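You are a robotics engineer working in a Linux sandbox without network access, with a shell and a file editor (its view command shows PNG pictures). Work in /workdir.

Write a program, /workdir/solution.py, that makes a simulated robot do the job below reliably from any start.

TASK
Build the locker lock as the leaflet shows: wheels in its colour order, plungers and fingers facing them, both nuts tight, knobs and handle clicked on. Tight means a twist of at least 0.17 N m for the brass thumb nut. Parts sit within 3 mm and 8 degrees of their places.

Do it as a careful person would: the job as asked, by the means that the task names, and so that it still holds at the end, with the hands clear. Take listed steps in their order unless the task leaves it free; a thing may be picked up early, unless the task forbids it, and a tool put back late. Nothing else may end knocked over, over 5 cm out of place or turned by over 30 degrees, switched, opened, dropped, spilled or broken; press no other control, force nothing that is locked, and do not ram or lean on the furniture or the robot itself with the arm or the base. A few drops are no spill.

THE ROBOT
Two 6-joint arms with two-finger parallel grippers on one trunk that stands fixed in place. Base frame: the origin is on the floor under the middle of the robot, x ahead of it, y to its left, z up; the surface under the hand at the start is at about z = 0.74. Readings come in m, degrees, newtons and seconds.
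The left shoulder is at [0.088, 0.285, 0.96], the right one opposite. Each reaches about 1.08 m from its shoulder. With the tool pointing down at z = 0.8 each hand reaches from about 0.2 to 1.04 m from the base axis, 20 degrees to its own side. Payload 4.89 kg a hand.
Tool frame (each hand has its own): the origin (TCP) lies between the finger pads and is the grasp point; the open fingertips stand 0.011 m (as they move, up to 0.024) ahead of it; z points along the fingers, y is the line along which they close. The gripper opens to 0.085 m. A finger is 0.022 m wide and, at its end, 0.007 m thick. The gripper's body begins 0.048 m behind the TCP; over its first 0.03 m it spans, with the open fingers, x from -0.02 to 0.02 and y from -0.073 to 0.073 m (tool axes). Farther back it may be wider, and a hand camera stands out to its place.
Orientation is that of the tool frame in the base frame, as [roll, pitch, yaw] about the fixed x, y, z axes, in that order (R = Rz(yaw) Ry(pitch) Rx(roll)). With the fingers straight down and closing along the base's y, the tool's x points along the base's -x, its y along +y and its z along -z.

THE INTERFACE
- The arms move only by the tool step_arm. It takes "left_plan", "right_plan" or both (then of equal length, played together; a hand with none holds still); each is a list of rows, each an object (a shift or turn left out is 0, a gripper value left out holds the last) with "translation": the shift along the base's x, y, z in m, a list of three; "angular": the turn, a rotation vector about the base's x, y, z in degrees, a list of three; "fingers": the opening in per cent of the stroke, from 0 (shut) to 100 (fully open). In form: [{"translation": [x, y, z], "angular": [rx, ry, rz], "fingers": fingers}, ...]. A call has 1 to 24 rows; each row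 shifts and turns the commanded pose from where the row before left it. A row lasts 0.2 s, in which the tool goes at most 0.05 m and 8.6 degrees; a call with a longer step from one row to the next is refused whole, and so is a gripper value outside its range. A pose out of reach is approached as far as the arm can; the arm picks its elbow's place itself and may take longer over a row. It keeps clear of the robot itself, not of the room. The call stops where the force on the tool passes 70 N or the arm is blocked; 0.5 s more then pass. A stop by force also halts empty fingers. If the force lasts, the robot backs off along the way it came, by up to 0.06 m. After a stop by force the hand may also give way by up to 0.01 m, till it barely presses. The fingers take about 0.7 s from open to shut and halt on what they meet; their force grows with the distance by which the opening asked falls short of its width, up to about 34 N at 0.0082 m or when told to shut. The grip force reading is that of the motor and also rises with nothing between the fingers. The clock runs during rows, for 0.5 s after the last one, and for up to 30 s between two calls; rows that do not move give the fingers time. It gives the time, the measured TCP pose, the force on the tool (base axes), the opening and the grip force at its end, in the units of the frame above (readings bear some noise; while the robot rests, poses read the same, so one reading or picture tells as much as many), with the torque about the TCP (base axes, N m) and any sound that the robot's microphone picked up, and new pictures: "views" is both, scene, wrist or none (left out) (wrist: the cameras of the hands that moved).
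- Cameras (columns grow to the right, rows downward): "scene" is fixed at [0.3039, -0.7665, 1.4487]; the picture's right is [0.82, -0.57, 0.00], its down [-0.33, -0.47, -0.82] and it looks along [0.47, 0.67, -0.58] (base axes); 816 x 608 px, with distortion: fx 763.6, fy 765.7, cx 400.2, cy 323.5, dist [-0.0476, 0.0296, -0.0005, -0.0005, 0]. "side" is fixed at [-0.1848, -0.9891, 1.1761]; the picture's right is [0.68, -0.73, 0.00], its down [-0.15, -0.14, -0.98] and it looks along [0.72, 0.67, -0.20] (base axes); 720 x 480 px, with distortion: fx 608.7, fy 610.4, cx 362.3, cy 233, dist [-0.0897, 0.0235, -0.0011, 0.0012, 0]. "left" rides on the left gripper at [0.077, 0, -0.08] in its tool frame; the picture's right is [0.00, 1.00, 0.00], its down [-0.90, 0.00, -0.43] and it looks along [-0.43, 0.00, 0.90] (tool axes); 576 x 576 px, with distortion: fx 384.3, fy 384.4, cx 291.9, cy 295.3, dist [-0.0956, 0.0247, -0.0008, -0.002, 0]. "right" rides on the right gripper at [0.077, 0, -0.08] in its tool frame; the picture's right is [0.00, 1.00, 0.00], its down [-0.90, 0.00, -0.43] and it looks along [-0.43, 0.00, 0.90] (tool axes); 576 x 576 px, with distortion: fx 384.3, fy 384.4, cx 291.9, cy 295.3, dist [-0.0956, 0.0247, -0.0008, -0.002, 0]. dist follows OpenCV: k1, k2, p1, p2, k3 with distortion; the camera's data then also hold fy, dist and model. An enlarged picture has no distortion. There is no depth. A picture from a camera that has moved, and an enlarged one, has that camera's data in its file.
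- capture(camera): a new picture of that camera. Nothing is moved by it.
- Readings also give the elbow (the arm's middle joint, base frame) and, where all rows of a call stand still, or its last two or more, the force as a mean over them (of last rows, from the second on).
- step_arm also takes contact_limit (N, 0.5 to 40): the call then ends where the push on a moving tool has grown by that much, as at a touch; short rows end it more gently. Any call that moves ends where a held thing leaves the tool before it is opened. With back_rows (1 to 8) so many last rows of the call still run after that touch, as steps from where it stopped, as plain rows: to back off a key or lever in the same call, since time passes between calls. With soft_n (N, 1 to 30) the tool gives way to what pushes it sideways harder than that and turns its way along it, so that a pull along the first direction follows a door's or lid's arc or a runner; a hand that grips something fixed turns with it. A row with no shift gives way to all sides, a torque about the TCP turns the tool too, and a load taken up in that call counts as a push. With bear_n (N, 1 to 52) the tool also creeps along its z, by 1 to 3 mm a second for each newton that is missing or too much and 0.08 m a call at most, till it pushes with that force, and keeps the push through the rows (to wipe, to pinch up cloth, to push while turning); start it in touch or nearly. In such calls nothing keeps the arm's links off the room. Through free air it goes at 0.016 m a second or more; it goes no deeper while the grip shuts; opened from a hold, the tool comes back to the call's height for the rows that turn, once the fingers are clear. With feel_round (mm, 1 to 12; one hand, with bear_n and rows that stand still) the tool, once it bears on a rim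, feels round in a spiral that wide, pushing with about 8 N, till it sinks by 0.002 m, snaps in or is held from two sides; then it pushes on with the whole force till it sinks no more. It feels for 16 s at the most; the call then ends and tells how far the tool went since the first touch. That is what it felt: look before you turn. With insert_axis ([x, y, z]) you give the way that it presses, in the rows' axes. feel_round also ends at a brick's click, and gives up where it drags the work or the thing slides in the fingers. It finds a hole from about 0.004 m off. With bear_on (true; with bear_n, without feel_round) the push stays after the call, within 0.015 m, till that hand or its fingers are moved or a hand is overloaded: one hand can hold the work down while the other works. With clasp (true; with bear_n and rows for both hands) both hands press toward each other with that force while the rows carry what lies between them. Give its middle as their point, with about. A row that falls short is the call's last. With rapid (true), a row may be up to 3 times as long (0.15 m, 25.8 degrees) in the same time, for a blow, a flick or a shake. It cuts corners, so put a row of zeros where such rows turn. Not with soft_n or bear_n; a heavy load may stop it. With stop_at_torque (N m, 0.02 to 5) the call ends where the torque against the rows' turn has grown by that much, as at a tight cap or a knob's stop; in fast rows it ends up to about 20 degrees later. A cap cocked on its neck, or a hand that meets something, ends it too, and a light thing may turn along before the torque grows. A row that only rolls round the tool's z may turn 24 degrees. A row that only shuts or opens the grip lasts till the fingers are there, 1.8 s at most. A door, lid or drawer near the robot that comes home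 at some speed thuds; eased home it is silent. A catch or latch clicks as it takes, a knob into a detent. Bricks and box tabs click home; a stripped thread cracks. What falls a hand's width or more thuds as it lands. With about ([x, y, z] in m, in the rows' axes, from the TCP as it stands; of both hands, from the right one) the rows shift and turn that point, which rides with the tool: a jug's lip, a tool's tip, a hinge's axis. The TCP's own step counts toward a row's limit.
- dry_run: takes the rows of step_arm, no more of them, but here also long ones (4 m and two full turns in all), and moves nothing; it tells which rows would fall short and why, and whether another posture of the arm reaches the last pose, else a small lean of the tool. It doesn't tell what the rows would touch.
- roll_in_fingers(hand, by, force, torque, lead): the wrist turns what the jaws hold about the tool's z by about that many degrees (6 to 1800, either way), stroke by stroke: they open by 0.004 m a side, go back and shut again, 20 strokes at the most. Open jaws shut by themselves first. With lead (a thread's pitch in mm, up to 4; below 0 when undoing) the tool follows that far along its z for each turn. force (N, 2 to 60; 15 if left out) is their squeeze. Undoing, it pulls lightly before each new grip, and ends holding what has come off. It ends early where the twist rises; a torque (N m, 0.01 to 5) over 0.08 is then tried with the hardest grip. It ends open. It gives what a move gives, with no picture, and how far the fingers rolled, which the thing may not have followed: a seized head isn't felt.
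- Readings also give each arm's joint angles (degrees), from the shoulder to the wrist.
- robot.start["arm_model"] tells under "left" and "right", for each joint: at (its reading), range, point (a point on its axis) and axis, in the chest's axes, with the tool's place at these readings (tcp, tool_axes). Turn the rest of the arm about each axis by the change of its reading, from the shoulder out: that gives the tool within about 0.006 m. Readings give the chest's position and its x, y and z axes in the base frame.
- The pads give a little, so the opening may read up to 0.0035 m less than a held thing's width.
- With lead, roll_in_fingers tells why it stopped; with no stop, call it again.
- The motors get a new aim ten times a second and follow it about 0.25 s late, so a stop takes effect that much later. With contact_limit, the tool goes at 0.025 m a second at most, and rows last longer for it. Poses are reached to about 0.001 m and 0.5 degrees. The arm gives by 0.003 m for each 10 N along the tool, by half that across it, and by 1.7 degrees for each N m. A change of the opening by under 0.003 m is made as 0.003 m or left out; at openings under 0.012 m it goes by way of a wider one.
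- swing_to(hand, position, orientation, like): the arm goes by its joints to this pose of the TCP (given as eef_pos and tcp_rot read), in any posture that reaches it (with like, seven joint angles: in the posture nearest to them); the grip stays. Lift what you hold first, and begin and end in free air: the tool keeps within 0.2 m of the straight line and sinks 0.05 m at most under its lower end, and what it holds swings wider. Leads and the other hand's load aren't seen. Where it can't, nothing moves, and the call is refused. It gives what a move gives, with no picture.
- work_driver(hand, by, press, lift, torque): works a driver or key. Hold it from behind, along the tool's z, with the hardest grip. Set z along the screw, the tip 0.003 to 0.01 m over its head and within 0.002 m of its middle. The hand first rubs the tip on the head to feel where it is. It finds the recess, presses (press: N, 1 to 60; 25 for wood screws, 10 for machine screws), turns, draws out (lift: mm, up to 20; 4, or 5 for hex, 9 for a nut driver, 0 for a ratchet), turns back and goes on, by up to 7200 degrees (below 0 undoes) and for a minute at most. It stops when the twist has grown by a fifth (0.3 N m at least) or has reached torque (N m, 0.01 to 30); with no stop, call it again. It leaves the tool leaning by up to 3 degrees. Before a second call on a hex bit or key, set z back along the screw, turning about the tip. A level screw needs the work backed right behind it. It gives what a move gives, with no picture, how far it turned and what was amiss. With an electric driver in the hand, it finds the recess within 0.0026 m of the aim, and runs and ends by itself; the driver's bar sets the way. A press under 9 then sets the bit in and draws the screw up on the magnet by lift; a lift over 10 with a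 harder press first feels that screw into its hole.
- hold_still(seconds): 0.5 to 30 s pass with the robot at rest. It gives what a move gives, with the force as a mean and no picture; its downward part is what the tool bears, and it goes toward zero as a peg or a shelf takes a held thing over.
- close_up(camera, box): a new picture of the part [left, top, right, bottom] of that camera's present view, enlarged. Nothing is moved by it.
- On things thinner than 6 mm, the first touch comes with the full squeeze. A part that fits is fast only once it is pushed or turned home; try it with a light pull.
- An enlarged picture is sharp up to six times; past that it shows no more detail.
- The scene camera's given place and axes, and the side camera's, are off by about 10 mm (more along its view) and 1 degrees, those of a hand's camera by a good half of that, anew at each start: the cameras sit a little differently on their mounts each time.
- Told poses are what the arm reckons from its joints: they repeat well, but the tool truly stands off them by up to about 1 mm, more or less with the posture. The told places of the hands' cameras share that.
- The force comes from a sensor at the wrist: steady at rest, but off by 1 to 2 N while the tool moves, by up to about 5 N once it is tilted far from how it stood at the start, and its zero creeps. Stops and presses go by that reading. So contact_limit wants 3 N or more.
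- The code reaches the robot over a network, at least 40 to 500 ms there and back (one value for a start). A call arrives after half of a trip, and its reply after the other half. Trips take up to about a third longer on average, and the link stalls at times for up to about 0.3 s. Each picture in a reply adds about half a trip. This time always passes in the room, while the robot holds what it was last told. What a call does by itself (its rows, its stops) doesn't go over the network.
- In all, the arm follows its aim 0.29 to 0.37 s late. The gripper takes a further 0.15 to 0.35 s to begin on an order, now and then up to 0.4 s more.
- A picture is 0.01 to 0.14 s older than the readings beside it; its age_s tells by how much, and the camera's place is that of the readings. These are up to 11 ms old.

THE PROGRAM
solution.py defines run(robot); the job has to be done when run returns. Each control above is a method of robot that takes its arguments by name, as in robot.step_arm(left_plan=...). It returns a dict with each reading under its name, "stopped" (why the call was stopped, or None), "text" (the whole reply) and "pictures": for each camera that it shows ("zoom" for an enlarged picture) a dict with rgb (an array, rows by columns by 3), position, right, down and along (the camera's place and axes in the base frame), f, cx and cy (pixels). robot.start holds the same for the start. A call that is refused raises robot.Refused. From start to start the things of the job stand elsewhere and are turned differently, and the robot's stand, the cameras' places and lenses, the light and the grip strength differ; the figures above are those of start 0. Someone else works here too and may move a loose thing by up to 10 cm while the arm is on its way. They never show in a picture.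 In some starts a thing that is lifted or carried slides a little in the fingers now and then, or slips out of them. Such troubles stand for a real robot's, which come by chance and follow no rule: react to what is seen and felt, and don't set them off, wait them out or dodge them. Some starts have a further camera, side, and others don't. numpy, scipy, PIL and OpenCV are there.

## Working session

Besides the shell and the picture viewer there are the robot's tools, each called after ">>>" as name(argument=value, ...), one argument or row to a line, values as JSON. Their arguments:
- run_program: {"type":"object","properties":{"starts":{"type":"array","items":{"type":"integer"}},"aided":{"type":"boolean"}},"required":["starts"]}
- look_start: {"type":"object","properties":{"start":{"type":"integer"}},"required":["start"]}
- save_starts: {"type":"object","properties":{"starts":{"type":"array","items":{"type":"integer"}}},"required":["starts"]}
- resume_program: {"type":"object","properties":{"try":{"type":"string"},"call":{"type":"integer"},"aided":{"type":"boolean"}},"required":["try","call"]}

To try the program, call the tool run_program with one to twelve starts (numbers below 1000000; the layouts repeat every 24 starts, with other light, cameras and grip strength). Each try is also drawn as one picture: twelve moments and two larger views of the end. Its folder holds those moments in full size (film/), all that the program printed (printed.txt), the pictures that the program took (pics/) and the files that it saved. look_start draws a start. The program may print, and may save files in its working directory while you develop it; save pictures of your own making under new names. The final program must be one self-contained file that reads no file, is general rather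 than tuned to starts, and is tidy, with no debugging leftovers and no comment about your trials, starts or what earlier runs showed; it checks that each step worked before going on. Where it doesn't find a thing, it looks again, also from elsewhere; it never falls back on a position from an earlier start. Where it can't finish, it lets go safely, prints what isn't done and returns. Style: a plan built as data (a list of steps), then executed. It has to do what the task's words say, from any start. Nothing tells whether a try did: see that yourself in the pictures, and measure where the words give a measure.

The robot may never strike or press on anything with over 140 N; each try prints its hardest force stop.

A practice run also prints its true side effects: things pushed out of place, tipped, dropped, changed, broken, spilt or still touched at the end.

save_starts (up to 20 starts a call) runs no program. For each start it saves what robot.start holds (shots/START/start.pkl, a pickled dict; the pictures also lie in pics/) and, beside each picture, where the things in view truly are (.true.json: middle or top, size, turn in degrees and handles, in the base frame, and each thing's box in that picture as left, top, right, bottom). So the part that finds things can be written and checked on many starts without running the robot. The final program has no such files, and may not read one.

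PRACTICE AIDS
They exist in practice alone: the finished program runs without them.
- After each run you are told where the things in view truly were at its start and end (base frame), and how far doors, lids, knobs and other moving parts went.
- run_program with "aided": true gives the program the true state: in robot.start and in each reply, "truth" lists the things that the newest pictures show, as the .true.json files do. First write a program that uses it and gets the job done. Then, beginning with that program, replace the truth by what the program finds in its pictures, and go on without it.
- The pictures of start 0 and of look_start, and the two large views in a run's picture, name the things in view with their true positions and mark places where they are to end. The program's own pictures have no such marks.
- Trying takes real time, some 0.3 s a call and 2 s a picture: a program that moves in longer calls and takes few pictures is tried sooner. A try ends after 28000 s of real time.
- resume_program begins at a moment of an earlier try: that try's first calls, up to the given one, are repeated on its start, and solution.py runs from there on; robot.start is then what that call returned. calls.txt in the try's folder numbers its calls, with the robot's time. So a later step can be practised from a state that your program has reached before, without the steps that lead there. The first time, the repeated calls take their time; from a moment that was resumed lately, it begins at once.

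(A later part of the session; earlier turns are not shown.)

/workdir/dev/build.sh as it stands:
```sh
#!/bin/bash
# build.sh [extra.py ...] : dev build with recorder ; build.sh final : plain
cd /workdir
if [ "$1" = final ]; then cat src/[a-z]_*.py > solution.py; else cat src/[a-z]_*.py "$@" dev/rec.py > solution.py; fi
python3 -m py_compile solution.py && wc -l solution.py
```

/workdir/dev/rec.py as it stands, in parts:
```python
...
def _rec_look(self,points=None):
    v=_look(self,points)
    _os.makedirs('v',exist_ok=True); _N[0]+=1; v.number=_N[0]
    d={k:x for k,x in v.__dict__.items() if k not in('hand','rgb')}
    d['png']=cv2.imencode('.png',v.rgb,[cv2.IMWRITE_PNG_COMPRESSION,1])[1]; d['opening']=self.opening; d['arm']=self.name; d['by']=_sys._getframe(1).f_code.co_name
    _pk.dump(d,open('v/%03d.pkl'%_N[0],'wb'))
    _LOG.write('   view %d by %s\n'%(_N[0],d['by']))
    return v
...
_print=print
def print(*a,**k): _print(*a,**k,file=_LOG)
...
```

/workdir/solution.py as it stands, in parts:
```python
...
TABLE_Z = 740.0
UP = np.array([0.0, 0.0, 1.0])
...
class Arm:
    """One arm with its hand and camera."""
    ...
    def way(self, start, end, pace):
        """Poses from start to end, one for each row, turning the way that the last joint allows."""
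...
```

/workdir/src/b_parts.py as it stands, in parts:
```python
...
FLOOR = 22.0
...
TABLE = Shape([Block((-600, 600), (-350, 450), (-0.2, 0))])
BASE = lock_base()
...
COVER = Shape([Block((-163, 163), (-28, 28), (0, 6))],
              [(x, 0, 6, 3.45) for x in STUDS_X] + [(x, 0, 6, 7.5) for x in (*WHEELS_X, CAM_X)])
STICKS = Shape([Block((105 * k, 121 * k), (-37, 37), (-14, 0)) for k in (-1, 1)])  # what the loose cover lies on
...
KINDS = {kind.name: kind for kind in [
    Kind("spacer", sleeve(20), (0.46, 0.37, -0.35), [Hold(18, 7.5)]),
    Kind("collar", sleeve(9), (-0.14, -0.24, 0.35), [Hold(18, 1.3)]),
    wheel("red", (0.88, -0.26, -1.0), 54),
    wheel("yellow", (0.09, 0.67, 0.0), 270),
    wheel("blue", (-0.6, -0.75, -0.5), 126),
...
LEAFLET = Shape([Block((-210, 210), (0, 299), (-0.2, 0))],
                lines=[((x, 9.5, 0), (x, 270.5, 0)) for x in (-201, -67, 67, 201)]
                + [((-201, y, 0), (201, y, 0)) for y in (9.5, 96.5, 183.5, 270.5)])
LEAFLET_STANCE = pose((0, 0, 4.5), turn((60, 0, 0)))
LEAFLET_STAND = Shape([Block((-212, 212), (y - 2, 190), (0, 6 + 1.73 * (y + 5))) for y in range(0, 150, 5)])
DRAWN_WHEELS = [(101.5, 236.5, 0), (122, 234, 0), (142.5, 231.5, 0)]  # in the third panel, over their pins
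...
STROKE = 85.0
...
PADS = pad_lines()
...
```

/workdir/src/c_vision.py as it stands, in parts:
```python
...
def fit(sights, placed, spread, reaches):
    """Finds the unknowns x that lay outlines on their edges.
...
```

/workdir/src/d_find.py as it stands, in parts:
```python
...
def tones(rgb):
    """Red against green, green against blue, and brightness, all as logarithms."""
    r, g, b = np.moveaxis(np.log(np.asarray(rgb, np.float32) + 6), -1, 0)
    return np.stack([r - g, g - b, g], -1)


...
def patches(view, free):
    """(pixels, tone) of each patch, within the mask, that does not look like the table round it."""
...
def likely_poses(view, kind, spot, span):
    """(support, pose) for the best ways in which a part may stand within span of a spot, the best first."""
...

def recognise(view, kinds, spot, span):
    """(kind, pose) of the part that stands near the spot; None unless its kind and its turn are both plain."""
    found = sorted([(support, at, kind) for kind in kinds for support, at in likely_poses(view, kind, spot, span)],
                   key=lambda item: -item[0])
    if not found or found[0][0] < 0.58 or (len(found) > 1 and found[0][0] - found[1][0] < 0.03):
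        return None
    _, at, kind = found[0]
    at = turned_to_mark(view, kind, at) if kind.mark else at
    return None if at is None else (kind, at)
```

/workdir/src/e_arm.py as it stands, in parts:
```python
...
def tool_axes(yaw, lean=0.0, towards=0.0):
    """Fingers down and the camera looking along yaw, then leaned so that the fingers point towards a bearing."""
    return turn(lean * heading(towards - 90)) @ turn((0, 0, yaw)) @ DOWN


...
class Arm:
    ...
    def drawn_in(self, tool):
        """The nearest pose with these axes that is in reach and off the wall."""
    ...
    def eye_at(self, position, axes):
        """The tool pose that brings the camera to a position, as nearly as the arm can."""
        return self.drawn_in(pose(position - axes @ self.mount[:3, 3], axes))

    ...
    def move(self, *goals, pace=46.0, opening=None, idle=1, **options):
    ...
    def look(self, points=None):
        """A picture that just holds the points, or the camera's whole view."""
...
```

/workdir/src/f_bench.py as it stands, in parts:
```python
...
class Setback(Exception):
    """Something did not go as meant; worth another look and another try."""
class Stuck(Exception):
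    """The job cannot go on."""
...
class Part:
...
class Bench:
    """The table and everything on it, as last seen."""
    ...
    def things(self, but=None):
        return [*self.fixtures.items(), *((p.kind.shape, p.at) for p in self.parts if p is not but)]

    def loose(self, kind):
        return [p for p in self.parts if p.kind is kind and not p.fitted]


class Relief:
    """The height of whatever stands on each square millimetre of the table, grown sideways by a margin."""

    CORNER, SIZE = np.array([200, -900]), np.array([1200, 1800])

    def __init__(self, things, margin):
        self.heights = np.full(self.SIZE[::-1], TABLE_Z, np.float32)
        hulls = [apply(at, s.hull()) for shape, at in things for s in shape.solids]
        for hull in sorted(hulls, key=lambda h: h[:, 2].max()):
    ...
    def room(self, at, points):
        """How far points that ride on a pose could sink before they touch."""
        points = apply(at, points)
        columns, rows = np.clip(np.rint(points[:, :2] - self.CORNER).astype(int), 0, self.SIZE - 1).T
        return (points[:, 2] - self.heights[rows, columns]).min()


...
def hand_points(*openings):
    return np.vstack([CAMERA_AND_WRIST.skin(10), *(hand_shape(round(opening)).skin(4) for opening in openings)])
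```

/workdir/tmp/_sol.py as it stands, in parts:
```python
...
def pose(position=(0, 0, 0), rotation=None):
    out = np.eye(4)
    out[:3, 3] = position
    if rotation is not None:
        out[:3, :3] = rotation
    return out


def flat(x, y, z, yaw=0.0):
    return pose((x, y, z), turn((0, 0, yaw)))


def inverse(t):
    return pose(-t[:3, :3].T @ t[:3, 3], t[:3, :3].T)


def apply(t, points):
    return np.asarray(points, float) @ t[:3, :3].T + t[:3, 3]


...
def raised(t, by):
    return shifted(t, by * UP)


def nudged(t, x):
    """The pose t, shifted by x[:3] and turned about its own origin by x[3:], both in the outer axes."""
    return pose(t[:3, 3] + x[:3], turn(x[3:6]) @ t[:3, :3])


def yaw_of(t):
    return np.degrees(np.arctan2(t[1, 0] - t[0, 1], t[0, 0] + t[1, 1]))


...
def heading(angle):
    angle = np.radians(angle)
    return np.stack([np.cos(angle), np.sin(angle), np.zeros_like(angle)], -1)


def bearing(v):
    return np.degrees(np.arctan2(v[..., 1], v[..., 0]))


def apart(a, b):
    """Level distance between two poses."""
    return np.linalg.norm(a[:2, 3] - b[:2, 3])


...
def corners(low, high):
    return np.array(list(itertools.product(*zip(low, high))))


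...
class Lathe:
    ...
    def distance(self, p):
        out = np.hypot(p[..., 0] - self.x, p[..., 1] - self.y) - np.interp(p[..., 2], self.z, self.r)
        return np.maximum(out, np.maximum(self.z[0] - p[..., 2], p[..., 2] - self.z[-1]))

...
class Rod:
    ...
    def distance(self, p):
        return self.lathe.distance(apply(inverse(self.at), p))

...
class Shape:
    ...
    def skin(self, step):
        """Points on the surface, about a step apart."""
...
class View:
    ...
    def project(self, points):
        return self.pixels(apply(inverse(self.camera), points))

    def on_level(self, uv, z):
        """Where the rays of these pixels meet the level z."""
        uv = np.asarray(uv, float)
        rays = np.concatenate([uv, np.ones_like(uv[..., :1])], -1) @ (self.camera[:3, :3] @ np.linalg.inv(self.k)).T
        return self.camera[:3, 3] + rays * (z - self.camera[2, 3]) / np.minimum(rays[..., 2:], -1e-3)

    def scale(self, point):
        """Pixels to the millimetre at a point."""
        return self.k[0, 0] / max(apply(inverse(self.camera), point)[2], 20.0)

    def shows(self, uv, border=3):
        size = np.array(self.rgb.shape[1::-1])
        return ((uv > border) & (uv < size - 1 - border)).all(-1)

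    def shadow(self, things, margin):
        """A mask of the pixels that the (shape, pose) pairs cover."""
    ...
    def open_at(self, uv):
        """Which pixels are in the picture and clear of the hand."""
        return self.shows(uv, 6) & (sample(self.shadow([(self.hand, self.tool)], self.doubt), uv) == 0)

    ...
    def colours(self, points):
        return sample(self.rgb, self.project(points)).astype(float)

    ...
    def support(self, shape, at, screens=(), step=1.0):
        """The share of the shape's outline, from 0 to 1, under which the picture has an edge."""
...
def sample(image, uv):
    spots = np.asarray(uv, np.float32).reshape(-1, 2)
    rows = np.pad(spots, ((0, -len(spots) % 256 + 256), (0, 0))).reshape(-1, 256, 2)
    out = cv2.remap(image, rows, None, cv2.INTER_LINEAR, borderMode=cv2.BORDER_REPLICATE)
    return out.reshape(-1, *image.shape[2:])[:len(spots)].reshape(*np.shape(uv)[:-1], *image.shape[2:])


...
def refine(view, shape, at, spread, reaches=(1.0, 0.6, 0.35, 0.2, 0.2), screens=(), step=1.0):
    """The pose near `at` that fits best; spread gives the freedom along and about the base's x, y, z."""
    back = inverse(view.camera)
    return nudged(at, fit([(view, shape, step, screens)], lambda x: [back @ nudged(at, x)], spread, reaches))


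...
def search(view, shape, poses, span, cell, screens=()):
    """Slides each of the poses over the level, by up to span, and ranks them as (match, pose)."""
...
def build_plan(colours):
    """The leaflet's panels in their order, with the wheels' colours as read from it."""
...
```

```bash
cd /workdir && cat > src/h_survey.py <<'EOF'


# ---------------------------------------------------------------- looking the table over

class Lookout:
    """Uses the hand cameras to keep the bench up to date."""

    def __init__(self, bench, arms):
        self.bench, self.arms = bench, arms
        self.colours = None

    def travel(self, arm, goal, opening=None, load=None):
        """Takes the hand, with the part that it may hold, to a pose, passing over whatever is in the way."""
        for other in self.arms:
            if other is not arm and goal is not arm.rest and apart(other.tool, other.rest) > 20:
                self.travel(other, other.rest)
        start = arm.tool
        points = hand_points(round(arm.opening), round(opening or arm.opening))
        if load:
            points = np.vstack([points, apply(inverse(start) @ load.at, load.kind.shape.skin(4))])
        relief = Relief(self.bench.things(but=load), 14)
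        level = min(start[2, 3], goal[2, 3])
        for _ in range(5):
            ends = [arm.drawn_in(raised(t, max(0.0, level - t[2, 3]))) for t in (start, goal)]
            lack = 14 - min(relief.room(t, points) for t in [ends[0], *arm.way(*ends, 10)])
            if lack <= 0:
                break
            level = max(level + lack + 1, min(level + 2 * lack, max(start[2, 3], goal[2, 3])))
        if not arm.move(ends[0], ends[0], ends[1], ends[1], goal, opening=opening, pace=36 if load else 46):
            raise Setback(f"the {arm.name} arm was stopped on its way: {arm.reply['stopped']}")

    def hover(self, arm, eye, yaw=0.0, lean=0.0):
        self.travel(arm, arm.eye_at(eye, tool_axes(yaw, lean, bearing(eye - arm.shoulder))), opening=STROKE)

    def find_base(self, arm):
        for y in (50, 200, -100):
            self.hover(arm, np.array([650, y, TABLE_Z + 360]))
            view = arm.look()
            match, at = max((search(view, BASE, [flat(830, y, TABLE_Z + z, yaw) for yaw in range(-130, -49, 2)], 220, 4.0)[0]
                             for z in (-14, 0, 14)), key=lambda item: item[0])
            if match > 0.22:
                self.bench.base = flat(*at[:2, 3], TABLE_Z, yaw_of(at))
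                return
        raise Stuck("the lock's base is nowhere to be seen")

    def calibrate(self, arm):
        """Finds how the camera really sits on the hand, from the finger pads and four views of the base."""
        base, outward = self.bench.base, bearing(self.bench.base[:3, 3] - arm.shoulder)
        self.hover(arm, apply(base, (-20 * arm.side, -200, 340)))
        views = [arm.look()]
        axes = tool_axes(outward + 120, 12, outward)
        self.travel(arm, arm.drawn_in(pose(apply(base, (-40 * arm.side, 0, FLOOR)) - 115 * axes[:, 2], axes)))
        for roll in (0, 120, 120):
            arm.roll(roll)
            views.append(arm.look())

        def placed(x):
            mount = arm.told_mount @ nudged(np.eye(4), x[:6])
            return [inverse(v.tool @ mount) @ nudged(base, x[6:]) for v in views] + [inverse(mount)] * len(views)

        sights = [(v, BASE, 2.0, ()) for v in views]
        rough = fit(sights, placed, (6, 6, 12, 0.5, 0.5, 0.5, 20, 20, 0, 0, 0, 5), np.repeat((16, 12, 8, 6, 4, 3, 2), 2))
        x = rough + fit(sights + [(v, PADS, 0.25, ()) for v in views], lambda x: placed(rough + x),
                        (6, 6, 12, 1, 1, 1, 20, 20, 2, 0.2, 0.2, 5), np.repeat((4, 3, 2, 1.5, 1, 0.7, 0.5, 0.3, 0.2), 2))
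        if np.mean([v.support(BASE, v.camera @ at) for v, at in zip(views, placed(x))]) < 0.65 or abs(x[8]) > 4:
            raise Setback(f"the {arm.name} camera's pictures do not agree")
        print(arm.name, "calibration", x)
        arm.mount, arm.doubt = arm.told_mount @ nudged(np.eye(4), x[:6]), 1.5
        if BASE not in self.bench.fixtures:
            self.bench.base = self.bench.table = self.bench.fixtures[BASE] = nudged(base, x[6:] * (1, 1, 0, 0, 0, 1))
        arm.offset = arm.offset + (self.bench.base - nudged(base, x[6:]))[:3, 3]

    def find_table(self, arm):
        """The wall runs along the table's left edge, where the left arm has to mind it."""
        self.hover(arm, apply(self.bench.base, (-300, -300, 360)), yaw=30)
        view = arm.look()
        table = refine(view, TABLE, self.bench.table, (80, 80, 0, 0, 0, 0), (40, 20, 10, 5, 3), step=2.0)
        print("table", table[:3, 3], view.support(TABLE, table))
        self.bench.table = table
        arm.wall = table @ flat(TABLE.low[0] - 12, 0, 0, 90)

    def read_leaflet(self, arm):
        """Finds the leaflet and takes the wheels' colours from its third panel."""
        for x in (-20, -130, 70):
            self.hover(arm, apply(self.bench.base, (x, -150, 330)), lean=22)
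            view, at = arm.look(), self.bench.base @ flat(0, 230, 0) @ LEAFLET_STANCE
            for span in (170, 40, 20):
                at = search(view, LEAFLET, [nudged(at, (0, 0, 0, 0, 0, a)) for a in range(-8, 9, 2)], span, 3.0)[0][1]
            at = refine(view, LEAFLET, at, (20, 20, 0, 0, 0, 5), (10, 6, 4, 4, 3, 2, 2, 1.5, 1), step=2.0)
            print("leaflet", at[:3, 3], view.support(LEAFLET, at))
            drawn = apply(at, np.array(DRAWN_WHEELS)[:, None] + corners((-3.5, -1, 0), (3.5, 1, 0)))
            if view.support(LEAFLET, at) > 0.75 and view.open_at(view.project(drawn)).all():
                self.bench.fixtures[LEAFLET_STAND] = at @ inverse(LEAFLET_STANCE)
                close = arm.look(drawn.reshape(-1, 3))
                seen = np.median(tones(close.colours(drawn)), axis=1)[:, :2]
                print(seen)
                self.colours = max(itertools.permutations(("red", "yellow", "blue")),
                                   key=lambda order: (seen * [KINDS[f"{c} wheel"].tone[:2] for c in order]).sum())
                return
        raise Stuck("the leaflet cannot be read")

    def scan(self, arm):
        """Adds the new parts in the camera's view to the bench; gives the spots that it could not make out."""
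        view, unclear = arm.look(), []
        on_table = cv2.erode(view.shadow([(TABLE, self.bench.table)], 0), np.ones((15, 15))) > 0
        free = on_table & (view.shadow([(view.hand, view.tool), *self.bench.things()], 4) == 0)
        for uv, tone in sorted(patches(view, free), key=lambda patch: -len(patch[0])):
            points = view.on_level(uv, TABLE_Z + 10)
            spot = (points.min(0) + points.max(0)) / 2
            area = len(uv) / view.scale(spot) ** 2
            kinds = [k for k in KINDS.values() if np.linalg.norm((tone - k.tone) * (1, 1, 0.35)) < 0.32]
            if area < 70 or not kinds or sample(view.shadow(self.bench.things(), 5), uv).mean() > 0.5:
                continue
            found = None
            if view.shows(uv).all() and apart(pose(spot), view.camera) < 1.2 * (view.camera[2, 3] - TABLE_Z):
                margin = 45 if KINDS["cam"] in kinds and abs(tone[2]) < 0.7 and area < 700 else 16
                close = arm.look(corners(points.min(0) - (margin, margin, 10), points.max(0) + (margin, margin, 18)))
                found = recognise(close, kinds, spot, area)
            print("  patch", spot[:2], round(area), tone, found and (found[0].name, found[1][:2, 3], round(yaw_of(found[1]))))
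            if not found:
                unclear.append(spot)
            elif not self.bench.covers(apply(found[1], found[0].shape.middle)):
                self.bench.add(*found)
        return unclear

    def look_over(self, spot, aside=0.0, height=260.0):
        """Scans a spot from nearby, standing aside of the arm's line by an angle."""
        arm = min(self.arms, key=lambda a: np.linalg.norm(spot - a.shoulder))
        yaw = bearing(spot - arm.shoulder) + aside * arm.side
        self.hover(arm, spot - 0.35 * height * heading(yaw) + height * UP, yaw, lean=8.0)
        return self.scan(arm)

    def survey(self, missing):
        """Scans the whole table, then the unclear spots, till missing() is empty."""
        unclear = []
        for arm in sorted(self.arms, key=lambda a: -apart(a.tool, a.rest)):
            for x, y, yaw, lean in ((110, -80, 0, 15), (125, -255, 0, 0), (370, -260, 10, 0), (370, -80, 10, 15)):
                self.hover(arm, apply(self.bench.table, (-x * arm.side, y, 360)), yaw * arm.side, lean)
                unclear += self.scan(arm)
        for aside, spot in itertools.product((55, -40), unclear):
            if missing() and not self.bench.covers(spot):
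                self.look_over(spot, aside)
EOF
python3 - <<'EOF'
p='/workdir/src/f_bench.py'; s=open(p).read()
s=s.replace('''p.kind is kind and not p.fitted]
''','''p.kind is kind and not p.fitted]

    def add(self, kind, at):
        self.parts.append(Part(kind, at))
        if kind.shape is COVER:
            self.fixtures.setdefault(STICKS, at)

    def covers(self, spot):
        """Whether a known part accounts for what is seen at a spot."""
        return any(p.kind.shape.distance(apply(inverse(p.at), spot)) < 9 for p in self.parts)
''')
open(p,'w').write(s)
p='/workdir/src/d_find.py'; s=open(p).read()
s=s.replace('''def recognise(view, kinds, spot, span):
    """(kind, pose) of the part that stands near the spot; None unless its kind and its turn are both plain."""
    found = sorted([(support, at, kind) for kind in kinds for support, at in likely_poses(view, kind, spot, span)],
                   key=lambda item: -item[0])
''','''def recognise(view, kinds, spot, area):
    """(kind, pose) of the part that stands near the spot; None unless its kind and its turn are both plain."""
    found = []
    for kind in kinds:
        if area > 8 * kind.shape.radius or kind.shape.radius < 50:
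            level = TABLE_Z - STICKS.low[2] * (kind.shape is COVER)
            found += [(*item, kind) for item in likely_poses(view, kind, (*spot[:2], level), 6 + kind.shape.radius / 2)]
    found.sort(key=lambda item: -item[0])
''')
open(p,'w').write(s)
p='/workdir/dev/rec.py'; s=open(p).read()
s=s.replace("if k not in('hand','rgb')","if k not in('hand','rgb')").replace("d['opening']=self.opening","d['call']=self.robot.n; d['opening']=self.opening")
open(p,'w').write(s)
EOF
cat > dev/state.py <<'EOF'

def save_state(name,look):
    names={id(v):k for k,v in globals().items() if isinstance(v,Shape)}
    b=look.bench
    _pk.dump(dict(call=look.arms[0].robot.n,base=b.base,table=b.table,fix={names[id(k)]:v for k,v in b.fixtures.items()},parts=[(p.kind.name,p.at,p.fitted) for p in b.parts],
       arms=[{k:getattr(a,k) for k in('offset','mount','told_mount','doubt','wall','shoulder','lens')} for a in look.arms],colours=look.colours),open(name+'.pkl','wb'))
EOF
cat > dev/x3.py <<'EOF'

def run(robot):
    L,R=arms=[Arm(robot,'left'),Arm(robot,'right')]
    b=Bench(); look=Lookout(b,arms)
    look.find_base(R); look.calibrate(R); look.calibrate(L); look.find_table(L); look.read_leaflet(L); print(look.colours)
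    plan=build_plan(look.colours)
    def missing(): return [k for k in KINDS if len(b.loose(KINDS[k]))<sum(s.kind==k for s in plan)]
    look.survey(missing); print('missing',missing(),len(b.parts)); _print('missing',missing(),len(b.parts),look.colours)
    save_state('s0',look)
EOF
dev/build.sh dev/state.py dev/x3.py
```

```text
1188 solution.py
```

>>> run_program(
  starts=[0,6,10],
  aided=true,
)

```text
start 0: the program ran to its end; ended at 108 s after 71 calls; force stops 0; side effects: none; picture: runs/008_start0/film.png
truly, at the start (base frame, m): white collar middle [0.735, 0.241, 0.744], turned -50.0 degrees; red code wheel middle [0.962, 0.026, 0.755], turned -15.0 degrees; green click spring middle [0.578, 0.215, 0.749], turned -82.0 degrees; white collar middle [0.882, 0.288, 0.744], turned 13.0 degrees; yellow code wheel middle [0.932, 0.471, 0.755], turned 73.0 degrees; green click spring middle [0.678, 0.145, 0.749], turned -75.0 degrees; white collar middle [0.786, 0.337, 0.744], turned 170.0 degrees; blue code wheel middle [0.977, 0.115, 0.755], turned 93.0 degrees; green click spring middle [1.0, 0.205, 0.749], turned -115.0 degrees; brass fence bar middle [1.036, 0.368, 0.747], turned 110.0 degrees; steel latch cam middle [0.846, -0.479, 0.76], turned 4.0 degrees; orange spacer middle [0.669, 0.051, 0.75], turned -67.0 degrees; orange spacer middle [0.618, -0.216, 0.75], turned 5.0 degrees; teal lock cover middle [0.958, -0.205, 0.757], turned -104.0 degrees; black number knob middle [0.717, -0.023, 0.75], turned 3.0 degrees; black number knob middle [0.612, -0.09, 0.75], turned -93.0 degrees
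truly, at the end (base frame, m): white collar middle [0.735, 0.241, 0.744], turned -50.0 degrees; red code wheel middle [0.962, 0.026, 0.755], turned -15.0 degrees; green click spring middle [0.578, 0.215, 0.749], turned -82.0 degrees; white collar middle [0.882, 0.288, 0.744], turned 13.0 degrees; yellow code wheel middle [0.932, 0.471, 0.755], turned 73.0 degrees; green click spring middle [0.678, 0.145, 0.749], turned -75.0 degrees; white collar middle [0.786, 0.337, 0.744], turned 170.0 degrees; blue code wheel middle [0.977, 0.115, 0.755], turned 93.0 degrees; green click spring middle [1.0, 0.205, 0.749], turned -115.0 degrees; brass fence bar middle [1.036, 0.368, 0.747], turned 110.0 degrees; steel latch cam middle [0.846, -0.479, 0.76], turned 4.0 degrees; orange spacer middle [0.669, 0.051, 0.75], turned -67.0 degrees; orange spacer middle [0.618, -0.216, 0.75], turned 5.0 degrees; teal lock cover middle [0.958, -0.205, 0.757], turned -104.0 degrees; black number knob middle [0.717, -0.023, 0.75], turned 3.0 degrees; black number knob middle [0.612, -0.09, 0.75], turned -93.0 degrees
missing [] 20 ('red', 'yellow', 'blue')

start 6: the program ran to its end; ended at 112 s after 68 calls; force stops 0; side effects: none; picture: runs/008_start6/film.png
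truly, at the start (base frame, m): white collar middle [0.987, 0.256, 0.744], turned -135.0 degrees; red code wheel middle [0.831, 0.398, 0.755], turned -177.0 degrees; green click spring middle [0.895, 0.506, 0.749], turned 44.0 degrees; white collar middle [0.707, 0.051, 0.744], turned -34.0 degrees; yellow code wheel middle [0.69, 0.412, 0.755], turned -33.0 degrees; green click spring middle [0.621, 0.118, 0.749], turned -49.0 degrees; white collar middle [0.73, 0.183, 0.744], turned 94.0 degrees; blue code wheel middle [0.85, 0.266, 0.755], turned 4.0 degrees; green click spring middle [0.787, 0.316, 0.749], turned -67.0 degrees; brass fence bar middle [1.062, 0.38, 0.747], turned 87.0 degrees; steel latch cam middle [0.625, -0.054, 0.76], turned 103.0 degrees; orange spacer middle [0.8, -0.327, 0.75], turned 89.0 degrees; orange spacer middle [0.755, -0.123, 0.75], turned -71.0 degrees; teal lock cover middle [0.985, -0.201, 0.757], turned -83.0 degrees; black number knob middle [0.88, -0.356, 0.75], turned -19.0 degrees; black number knob middle [0.625, -0.187, 0.75], turned 42.0 degrees
truly, at the end (base frame, m): white collar middle [0.987, 0.256, 0.744], turned -135.0 degrees; red code wheel middle [0.831, 0.398, 0.755], turned -177.0 degrees; green click spring middle [0.895, 0.506, 0.749], turned 44.0 degrees; white collar middle [0.707, 0.051, 0.744], turned -34.0 degrees; yellow code wheel middle [0.69, 0.412, 0.755], turned -33.0 degrees; green click spring middle [0.621, 0.118, 0.749], turned -49.0 degrees; white collar middle [0.73, 0.183, 0.744], turned 94.0 degrees; blue code wheel middle [0.85, 0.266, 0.755], turned 4.0 degrees; green click spring middle [0.787, 0.316, 0.749], turned -67.0 degrees; brass fence bar middle [1.062, 0.38, 0.747],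 turned 87.0 degrees; steel latch cam middle [0.625, -0.054, 0.76], turned 103.0 degrees; orange spacer middle [0.8, -0.327, 0.75], turned 89.0 degrees; orange spacer middle [0.755, -0.123, 0.75], turned -71.0 degrees; teal lock cover middle [0.985, -0.201, 0.757], turned -83.0 degrees; black number knob middle [0.88, -0.356, 0.75], turned -19.0 degrees; black number knob middle [0.625, -0.187, 0.75], turned 42.0 degrees
missing [] 20 ('red', 'yellow', 'blue')

start 10: the program ran to its end; ended at 122 s after 83 calls; force stops 0; side effects: none; picture: runs/008_start10/film.png
truly, at the start (base frame, m): white collar middle [0.807, 0.402, 0.744], turned 176.0 degrees; red code wheel middle [0.771, 0.484, 0.755], turned -46.0 degrees; green click spring middle [0.961, 0.115, 0.749], turned -156.0 degrees; white collar middle [0.617, 0.054, 0.744], turned 96.0 degrees; yellow code wheel middle [0.749, 0.316, 0.755], turned -91.0 degrees; green click spring middle [0.931, 0.285, 0.749], turned 60.0 degrees; white collar middle [0.727, 0.127, 0.744], turned 105.0 degrees; blue code wheel middle [0.813, 0.257, 0.755], turned -73.0 degrees; green click spring middle [0.658, 0.224, 0.749], turned -16.0 degrees; brass fence bar middle [1.098, 0.389, 0.747], turned -74.0 degrees; steel latch cam middle [0.814, -0.372, 0.76], turned -178.0 degrees; orange spacer middle [0.732, -0.161, 0.75], turned 47.0 degrees; orange spacer middle [0.673, -0.115, 0.75], turned 176.0 degrees; teal lock cover middle [0.996, -0.113, 0.757], turned -93.0 degrees; black number knob middle [0.974, -0.4, 0.75], turned -159.0 degrees; black number knob middle [0.739, -0.008, 0.75], turned -21.0 degrees
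truly, at the end (base frame, m): white collar middle [0.807, 0.402, 0.744], turned 176.0 degrees; red code wheel middle [0.771, 0.484, 0.755], turned -46.0 degrees; green click spring middle [0.961, 0.115, 0.749], turned -156.0 degrees; white collar middle [0.617, 0.054, 0.744], turned 96.0 degrees; yellow code wheel middle [0.749, 0.316, 0.755], turned -91.0 degrees; green click spring middle [0.931, 0.285, 0.749], turned 60.0 degrees; white collar middle [0.727, 0.127, 0.744], turned 105.0 degrees; blue code wheel middle [0.813, 0.257, 0.755], turned -73.0 degrees; green click spring middle [0.658, 0.224, 0.749], turned -16.0 degrees; brass fence bar middle [1.098, 0.389, 0.747], turned -74.0 degrees; steel latch cam middle [0.814, -0.372, 0.76], turned -178.0 degrees; orange spacer middle [0.732, -0.161, 0.75], turned 47.0 degrees; orange spacer middle [0.673, -0.115, 0.75], turned 176.0 degrees; teal lock cover middle [0.996, -0.113, 0.757], turned -93.0 degrees; black number knob middle [0.974, -0.4, 0.75], turned -159.0 degrees; black number knob middle [0.739, -0.008, 0.75], turned -21.0 degrees
missing [] 20 ('red', 'yellow', 'blue')
```

```bash
cd /workdir && ls && ls src dev runs && wc -l src/* && cat src/a_geom.py src/b_parts.py
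```

```text
__pycache__
dev
pics
runs
shots
solution.py
src
start0
tmp
dev:
build.sh
cal6.py
common.py
d1.py
d10.py
d11.py
d2.py
d3.py
d4.py
d5.py
d6.py
d7.py
d8.py
d9.py
exlib.py
g1.py
g2.py
g3.py
g4.py
p1.py
pfit.py
rec.py
state.py
x1.py
x2.py
x3.py

runs:
003_start0
004_start24
005_start24
006_start27
006_start33
006_start39
006_start40
007_start1
007_start13
007_start14
007_start18
007_start2
007_start3
007_start4
007_start5
008_start0
008_start10
008_start6

src:
a_geom.py
b_parts.py
c_vision.py
d_find.py
e_arm.py
f_bench.py
g_plan.py
h_survey.py
j_steps.py
  216 src/a_geom.py
  153 src/b_parts.py
  201 src/c_vision.py
   71 src/d_find.py
  142 src/e_arm.py
   66 src/f_bench.py
  119 src/g_plan.py
  142 src/h_survey.py
   29 src/j_steps.py
 1139 total
"""Builds the locker lock from its loose parts, with the two hand cameras and the wrist force sensors.

Lengths are in millimetres and angles in degrees; metres appear only where the robot is spoken to.
"""
import functools
import itertools
from dataclasses import dataclass, replace

import cv2
import numpy as np
from scipy import ndimage
from scipy.spatial.transform import Rotation

TABLE_Z = 740.0
UP = np.array([0.0, 0.0, 1.0])


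# ---------------------------------------------------------------- poses

def turn(rotvec):
    return cv2.Rodrigues(np.radians(np.asarray(rotvec, float)))[0]


def turn_of(rotation):
    return Rotation.from_matrix(rotation[:3, :3]).as_rotvec(degrees=True)


def pose(position=(0, 0, 0), rotation=None):
    out = np.eye(4)
    out[:3, 3] = position
    if rotation is not None:
        out[:3, :3] = rotation
    return out


def flat(x, y, z, yaw=0.0):
    return pose((x, y, z), turn((0, 0, yaw)))


def inverse(t):
    return pose(-t[:3, :3].T @ t[:3, 3], t[:3, :3].T)


def apply(t, points):
    return np.asarray(points, float) @ t[:3, :3].T + t[:3, 3]


def shifted(t, by):
    return pose(by) @ t


def raised(t, by):
    return shifted(t, by * UP)


def nudged(t, x):
    """The pose t, shifted by x[:3] and turned about its own origin by x[3:], both in the outer axes."""
    return pose(t[:3, 3] + x[:3], turn(x[3:6]) @ t[:3, :3])


def yaw_of(t):
    return np.degrees(np.arctan2(t[1, 0] - t[0, 1], t[0, 0] + t[1, 1]))


def lean_of(t):
    return np.degrees(np.arccos(np.clip(t[..., 2, 2], -1, 1)))


def wrap(angle):
    return (angle + 180.0) % 360.0 - 180.0


def heading(angle):
    angle = np.radians(angle)
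    return np.stack([np.cos(angle), np.sin(angle), np.zeros_like(angle)], -1)


def bearing(v):
    return np.degrees(np.arctan2(v[..., 1], v[..., 0]))


def apart(a, b):
    """Level distance between two poses."""
    return np.linalg.norm(a[:2, 3] - b[:2, 3])


# ---------------------------------------------------------------- shapes

def corners(low, high):
    return np.array(list(itertools.product(*zip(low, high))))


def circle(x, y, z, r, step):
    a = np.linspace(0, 2 * np.pi, max(12, int(2 * np.pi * r / step)), endpoint=False)
    c, s = np.cos(a), np.sin(a)
    return np.column_stack([x + r * c, y + r * s, z + 0 * a, -s, c, 0 * a])


def segment(a, b, step):
    a, b = np.asarray(a, float), np.asarray(b, float)
    length = np.linalg.norm(b - a)
    n = max(1, int(min(length, 8 * np.sqrt(length)) / step))
    t = (np.arange(n)[:, None] + 0.5) / n
    return np.hstack([a + t * (b - a), np.tile((b - a) / length, (n, 1))])


class Lathe:
    """A round solid about an upright axis; its profile lists (radius, height) from the foot up."""

    def __init__(self, profile, x=0.0, y=0.0):
        self.r, self.z = np.array(profile, float).T
        self.x, self.y = x, y
        self.low = np.array([x - self.r.max(), y - self.r.max(), self.z[0]])
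        self.high = np.array([x + self.r.max(), y + self.r.max(), self.z[-1]])

    def distance(self, p):
        out = np.hypot(p[..., 0] - self.x, p[..., 1] - self.y) - np.interp(p[..., 2], self.z, self.r)
        return np.maximum(out, np.maximum(self.z[0] - p[..., 2], p[..., 2] - self.z[-1]))

    def hull(self, margin=0.0):
        rings = zip(self.r + margin, self.z + np.linspace(-margin, margin, len(self.z)))
        return np.vstack([circle(self.x, self.y, z, r, r / 4)[:, :3] for r, z in rings])

    def edges(self, eye, step):
        out = [circle(self.x, self.y, z, r, step) for r, z in zip(self.r, self.z)]
        away, towards = np.hypot(eye[0] - self.x, eye[1] - self.y), bearing(eye[:2] - (self.x, self.y))
        for r0, r1, z0, z1 in zip(self.r, self.r[1:], self.z, self.z[1:]):
            cos = (r0 + (r1 - r0) * (eye[2] - z0) / (z1 - z0)) / max(away, 1e-6)
            if abs(cos) < 1 and z1 - z0 > 1.5:
                for side in (-1, 1):
                    d = heading(towards + side * np.degrees(np.arccos(cos)))
                    out.append(segment(r0 * d + (self.x, self.y, z0), r1 * d + (self.x, self.y, z1), step))
        return out


class Rod:
    """A round solid that points along -y at the height z; its profile lists (radius, -y)."""

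    def __init__(self, profile, z):
        self.lathe, self.at = Lathe(profile), pose((0, 0, z), turn((90, 0, 0)))
        self.low, self.high = np.sort(apply(self.at, [self.lathe.low, self.lathe.high]), axis=0)

    def distance(self, p):
        return self.lathe.distance(apply(inverse(self.at), p))

    def hull(self, margin=0.0):
        return apply(self.at, self.lathe.hull(margin))

    def edges(self, eye, step):
        flanks = self.lathe.edges(apply(inverse(self.at), eye), step / 2)[len(self.lathe.r):]
        return [np.hstack([apply(self.at, e[:, :3]), e[:, 3:] @ self.at[:3, :3].T]) for e in flanks]


class Block:
    """A box along the axes, given by its three spans."""

    def __init__(self, xs, ys, zs):
        self.low, self.high = np.sort(np.array([xs, ys, zs], float), axis=1).T

    def distance(self, p):
        return np.maximum(self.low - p, p - self.high).max(-1)

    def hull(self, margin=0.0):
        return corners(self.low - margin, self.high + margin)

    def edges(self, eye, step):
        ends = self.hull()
        return [segment(ends[i], ends[i | bit], step) for i in range(8) for bit in (1, 2, 4) if not i & bit]


class Shape:
    """Solids, with the round holes (x, y, z, radius) and straight lines that show on them."""

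    def __init__(self, solids, holes=(), lines=()):
        self.solids, self.holes, self.lines = solids, holes, lines
        ends = np.vstack([(s.low, s.high) for s in solids] + list(lines))
        self.low, self.high = ends.min(0), ends.max(0)
        self.middle = (self.low + self.high) / 2
        self.radius = np.linalg.norm(self.high - self.low) / 2

    def distance(self, p):
        return np.min([s.distance(p) for s in self.solids], axis=0)

    def hull(self, margin=0.0):
        return np.vstack([s.hull(margin) for s in self.solids])

    def edges(self, eye, step):
        """Rows of (point, direction) along every edge, hidden or not."""
        out = [e for s in self.solids for e in s.edges(eye, step)]
        return np.vstack(out + [circle(*h, step) for h in self.holes] + [segment(a, b, step) for a, b in self.lines])

    @functools.lru_cache
    def skin(self, step):
        """Points on the surface, about a step apart."""
        out = [self.hull()]
        for s in self.solids:
            ticks = [np.linspace(a, b, int((b - a) / step) + 2) for a, b in zip(s.low, s.high)]
            points = np.stack(np.meshgrid(*ticks), -1).reshape(-1, 3)
            out.append(points[np.abs(s.distance(points) + 0.25 * step) < 0.26 * step])
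        return np.vstack(out)

    def hides(self, points, eye, margin=-0.05):
        """Which of the points lie behind this shape, as seen from the eye."""
        rays = eye - points
        rays /= np.linalg.norm(rays, axis=1, keepdims=True)
        slope = 1 / np.where(np.abs(rays) < 1e-9, 1e-9, rays)
        hidden = np.zeros(len(points), bool)
        for s in self.solids:
            a, b = (s.low - margin - points) * slope, (s.high + margin - points) * slope
            near, far = np.maximum(np.minimum(a, b).max(1), 0), np.maximum(a, b).min(1)
            hit = np.flatnonzero((near < far) & ~hidden)
            if len(hit) and not isinstance(s, Block):
                along = np.linspace(near[hit], far[hit], 16).T[..., None]
                hit = hit[s.distance(points[hit, None] + along * rays[hit, None]).min(1) < margin]
            hidden[hit] = True
        return hidden


# ---------------------------------------------------------------- the lock and its parts
# Every shape stands on z = 0 and is drawn as it sits in the lock: x along the lock, y towards the sockets.

FLOOR = 22.0
STUDS_X = (-148.0, 148.0)
WHEELS_X = (-98.0, -36.0, 26.0)
CAM_X = 92.0
SOCKETS_Y = 35.0
FENCE_Y = -34.0


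def lock_base():
    def pin(x, y, top):
        return Lathe([(2.95, FLOOR), (2.95, top - 4), (1.8, top)], x, y)

    rim = (FLOOR, 28)
    solids = [Block((-174, 174), (-66, 66), (0, 18)), Block((-168, 168), (-52, 52), (18, FLOOR)),
              Block((-168, 168), (-52, -49), rim), Block((-168, CAM_X - 9), (49, 52), rim),
              Block((CAM_X + 9, 168), (49, 52), rim), *[pin(x, 0, 52) for x in (*WHEELS_X, CAM_X)]]
    for k, stud in zip((-1, 1), STUDS_X):
        solids += [Block((165 * k, 168 * k), (-52, 52), rim), Lathe([(3, FLOOR), (3, 59), (2, 60)], stud),
                   pin(WHEELS_X[1] + 82 * k, FENCE_Y, 38)]
        for x in WHEELS_X:
            solids += [Block((x + 8.7 * k, x + 11.2 * k), (SOCKETS_Y - 9.2, SOCKETS_Y + 9.2), (FLOOR, 27.7)),
                       Block((x - 8.7, x + 8.7), (SOCKETS_Y + 6.7 * k, SOCKETS_Y + 9.2 * k), (FLOOR, 27.7))]
    return Shape(solids, [(160 * i, 60 * j, 19.4, 3.9) for i in (-1, 1) for j in (-1, 1)])


def sleeve(height):
    return Shape([Lathe([(9, 0.3), (9, height - 0.6), (8.4, height)])], [(0, 0, height, 4.55)])


TABLE = Shape([Block((-600, 600), (-350, 450), (-0.2, 0))])
BASE = lock_base()
WHEEL = Shape([Lathe([(19, 0), (19, 4.2)]), Lathe([(7, 4.2), (7, 29.2), (6.2, 30)])], [(0, 0, 30, 3.45)])
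SPRING = Shape([Block((-8, 8), (-6, 6), (0, 18)), Rod([(1.75, 6), (1.75, 11), (0.7, 15)], 11.6)])
CAM = Shape([Lathe([(13, 0), (13, 7)]), Lathe([(6.8, 7), (6.8, 39)]), Block((-7.5, 7.5), (10, 61.3), (0, 4.2))],
            [(0, 0, 39, 3.35)])
FENCE = Shape([Block((-92, 92), (-8, 8), (0, 14)), *[Block((x - 2, x + 2), (8, 13.8), (9, 13.8)) for x in (-62, 0, 62)]],
              [(x, 0, 14, 3.5) for x in (-82, 82)])
COVER = Shape([Block((-163, 163), (-28, 28), (0, 6))],
              [(x, 0, 6, 3.45) for x in STUDS_X] + [(x, 0, 6, 7.5) for x in (*WHEELS_X, CAM_X)])
STICKS = Shape([Block((105 * k, 121 * k), (-37, 37), (-14, 0)) for k in (-1, 1)])  # what the loose cover lies on
NUT = Shape([Lathe([(11.9, 0), (11.9, 11), (11.3, 11.6)])], [(0, 0, 11.6, 3.35)])
KNOB = Shape([Lathe([(12.8, 0), (12.8, 12), (12.25, 17), (10.5, 20)])])
HANDLE = Shape([Lathe([(11.5, 0), (11.5, 12.5), (10, 15.2)]), Block((-5.3, 5.3), (-24.3, 24.3), (15.6, 28))])


@dataclass(frozen=True)
class Hold:
    """Where the fingers take a part."""
    width: float
    low: float  # the fingertips' least height over the part's foot
    across: tuple = tuple(range(0, 360, 15))  # the bearings along which they may close
    along: tuple = (0,)  # places on the part's x
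    cants: tuple = (0,)  # how far the pads may stand out of plumb
    cost: float = 0.0


@dataclass(frozen=True)
class Mark:
    """The notch or line that shows how a round part is turned."""
    bearing: float
    radii: tuple
    half_width: float
    height: float


@dataclass(eq=False)
class Kind:
    """What is known of one sort of part."""
    name: str
    shape: Shape
    tone: tuple  # its colour less the table's, see tones()
    holds: list
    period: float = 0.0  # the turn after which its outline repeats; 0 if it is round
    mark: Mark = None


def wheel(colour, tone, notch):
    return Kind(f"{colour} wheel", WHEEL, tone, [Hold(14, 10)], mark=Mark(notch, (15, 18.4), 2.5, 4.2))


def either_way(*values):
    return tuple(sorted({k * value for value in values for k in (-1, 1)}))


KINDS = {kind.name: kind for kind in [
    Kind("spacer", sleeve(20), (0.46, 0.37, -0.35), [Hold(18, 7.5)]),
    Kind("collar", sleeve(9), (-0.14, -0.24, 0.35), [Hold(18, 1.3)]),
    wheel("red", (0.88, -0.26, -1.0), 54),
    wheel("yellow", (0.09, 0.67, 0.0), 270),
    wheel("blue", (-0.6, -0.75, -0.5), 126),
    Kind("click spring", SPRING, (-0.61, 0.06, -0.3), period=360,
         holds=[Hold(16, 7.5, either_way(90)), Hold(20, 4, either_way(53, 127), cost=6)]),
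    Kind("cam", CAM, (-0.09, -0.16, -0.1), [Hold(13.6, 15)], period=360),
    Kind("fence", FENCE, (0.15, 0.85, -0.25), period=360,
         holds=[Hold(16, 7.3, (0, 180), either_way(20, 25, 31, 37)),
                Hold(16, 1.5, (0, 180), either_way(0, 20, 40), either_way(0, 5, 10, 15, 20), cost=0.5)]),
    Kind("cover", COVER, (-0.9, -0.25, 0.0), period=360,
         holds=[Hold(56, -3 - cant, (0, 180), either_way(5, 15, 25), either_way(cant)) for cant in range(0, 10, 3)]),
    Kind("nut", NUT, (0.14, 0.75, -0.1), [Hold(23.8, 2)]),
    Kind("handle", HANDLE, (-0.09, -0.16, 0.0), period=180,
         holds=[Hold(10.6, 17, either_way(90)), Hold(23, 2, either_way(68, 112), cost=6)]),
    Kind("knob", KNOB, (-0.1, -0.22, -1.0), [Hold(25.6, 3)], mark=Mark(90, (4, 10), 1.1, 20)),
]}

# The leaflet is drawn in the plane of its card: x to the right, y up the page.
LEAFLET = Shape([Block((-210, 210), (0, 299), (-0.2, 0))],
                lines=[((x, 9.5, 0), (x, 270.5, 0)) for x in (-201, -67, 67, 201)]
                + [((-201, y, 0), (201, y, 0)) for y in (9.5, 96.5, 183.5, 270.5)])
LEAFLET_STANCE = pose((0, 0, 4.5), turn((60, 0, 0)))
LEAFLET_STAND = Shape([Block((-212, 212), (y - 2, 190), (0, 6 + 1.73 * (y + 5))) for y in range(0, 150, 5)])
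DRAWN_WHEELS = [(101.5, 236.5, 0), (122, 234, 0), (142.5, 231.5, 0)]  # in the third panel, over their pins


# ---------------------------------------------------------------- the hand's shape, in the tool's frame

STROKE = 85.0
CAMERA_AND_WRIST = Shape([Block((40, 112), (-25, 25), (-125, -64)), Lathe([(62, -240), (62, -100), (45, -72)])])


def fingertip(opening):
    """How far the fingertips stand ahead of the TCP; they swing on links as the hand opens."""
    return np.sqrt(57.5 ** 2 - (opening / 2 - 5.5) ** 2) - 33.0


@functools.lru_cache
def hand_shape(opening):
    y, z = opening / 2, fingertip(opening)
    solids = [Block((-20, 20), (-73, 73), (-110, z - 60))]
    for k in (-1, 1):
        solids += [Block((-11, 11), (k * y, k * (y + 7.5)), (z - 38, z)),
                   Block((-8, 8), (k * (y + 7), k * (y + 16)), (z - 38, z - 9)),
                   Block((-19, 19), (k * y, k * (y + 38)), (z - 60, z - 38))]
    return Shape(solids)


def pad_lines():
    """The edges of the open finger pads that the hand's camera sees."""
    lines = []
    for k in (-1, 1):
        face, rubber, back = k * 42.55, k * 44.0, k * 49.3
        lines += [((11, rubber, -26.5), (11, rubber, 8)), ((11, back, -26.5), (11, back, 8)),
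                  ((11, rubber, -26.5), (11, back, -26.5)), ((-11, face, -26.5), (-11, face, 8)),
                  ((-8, face, 11), (8, face, 11))]
    return Shape([], lines=lines)


PADS = pad_lines()
HAND_CORNERS = np.vstack([CAMERA_AND_WRIST.hull(), hand_shape(STROKE).hull()])
```

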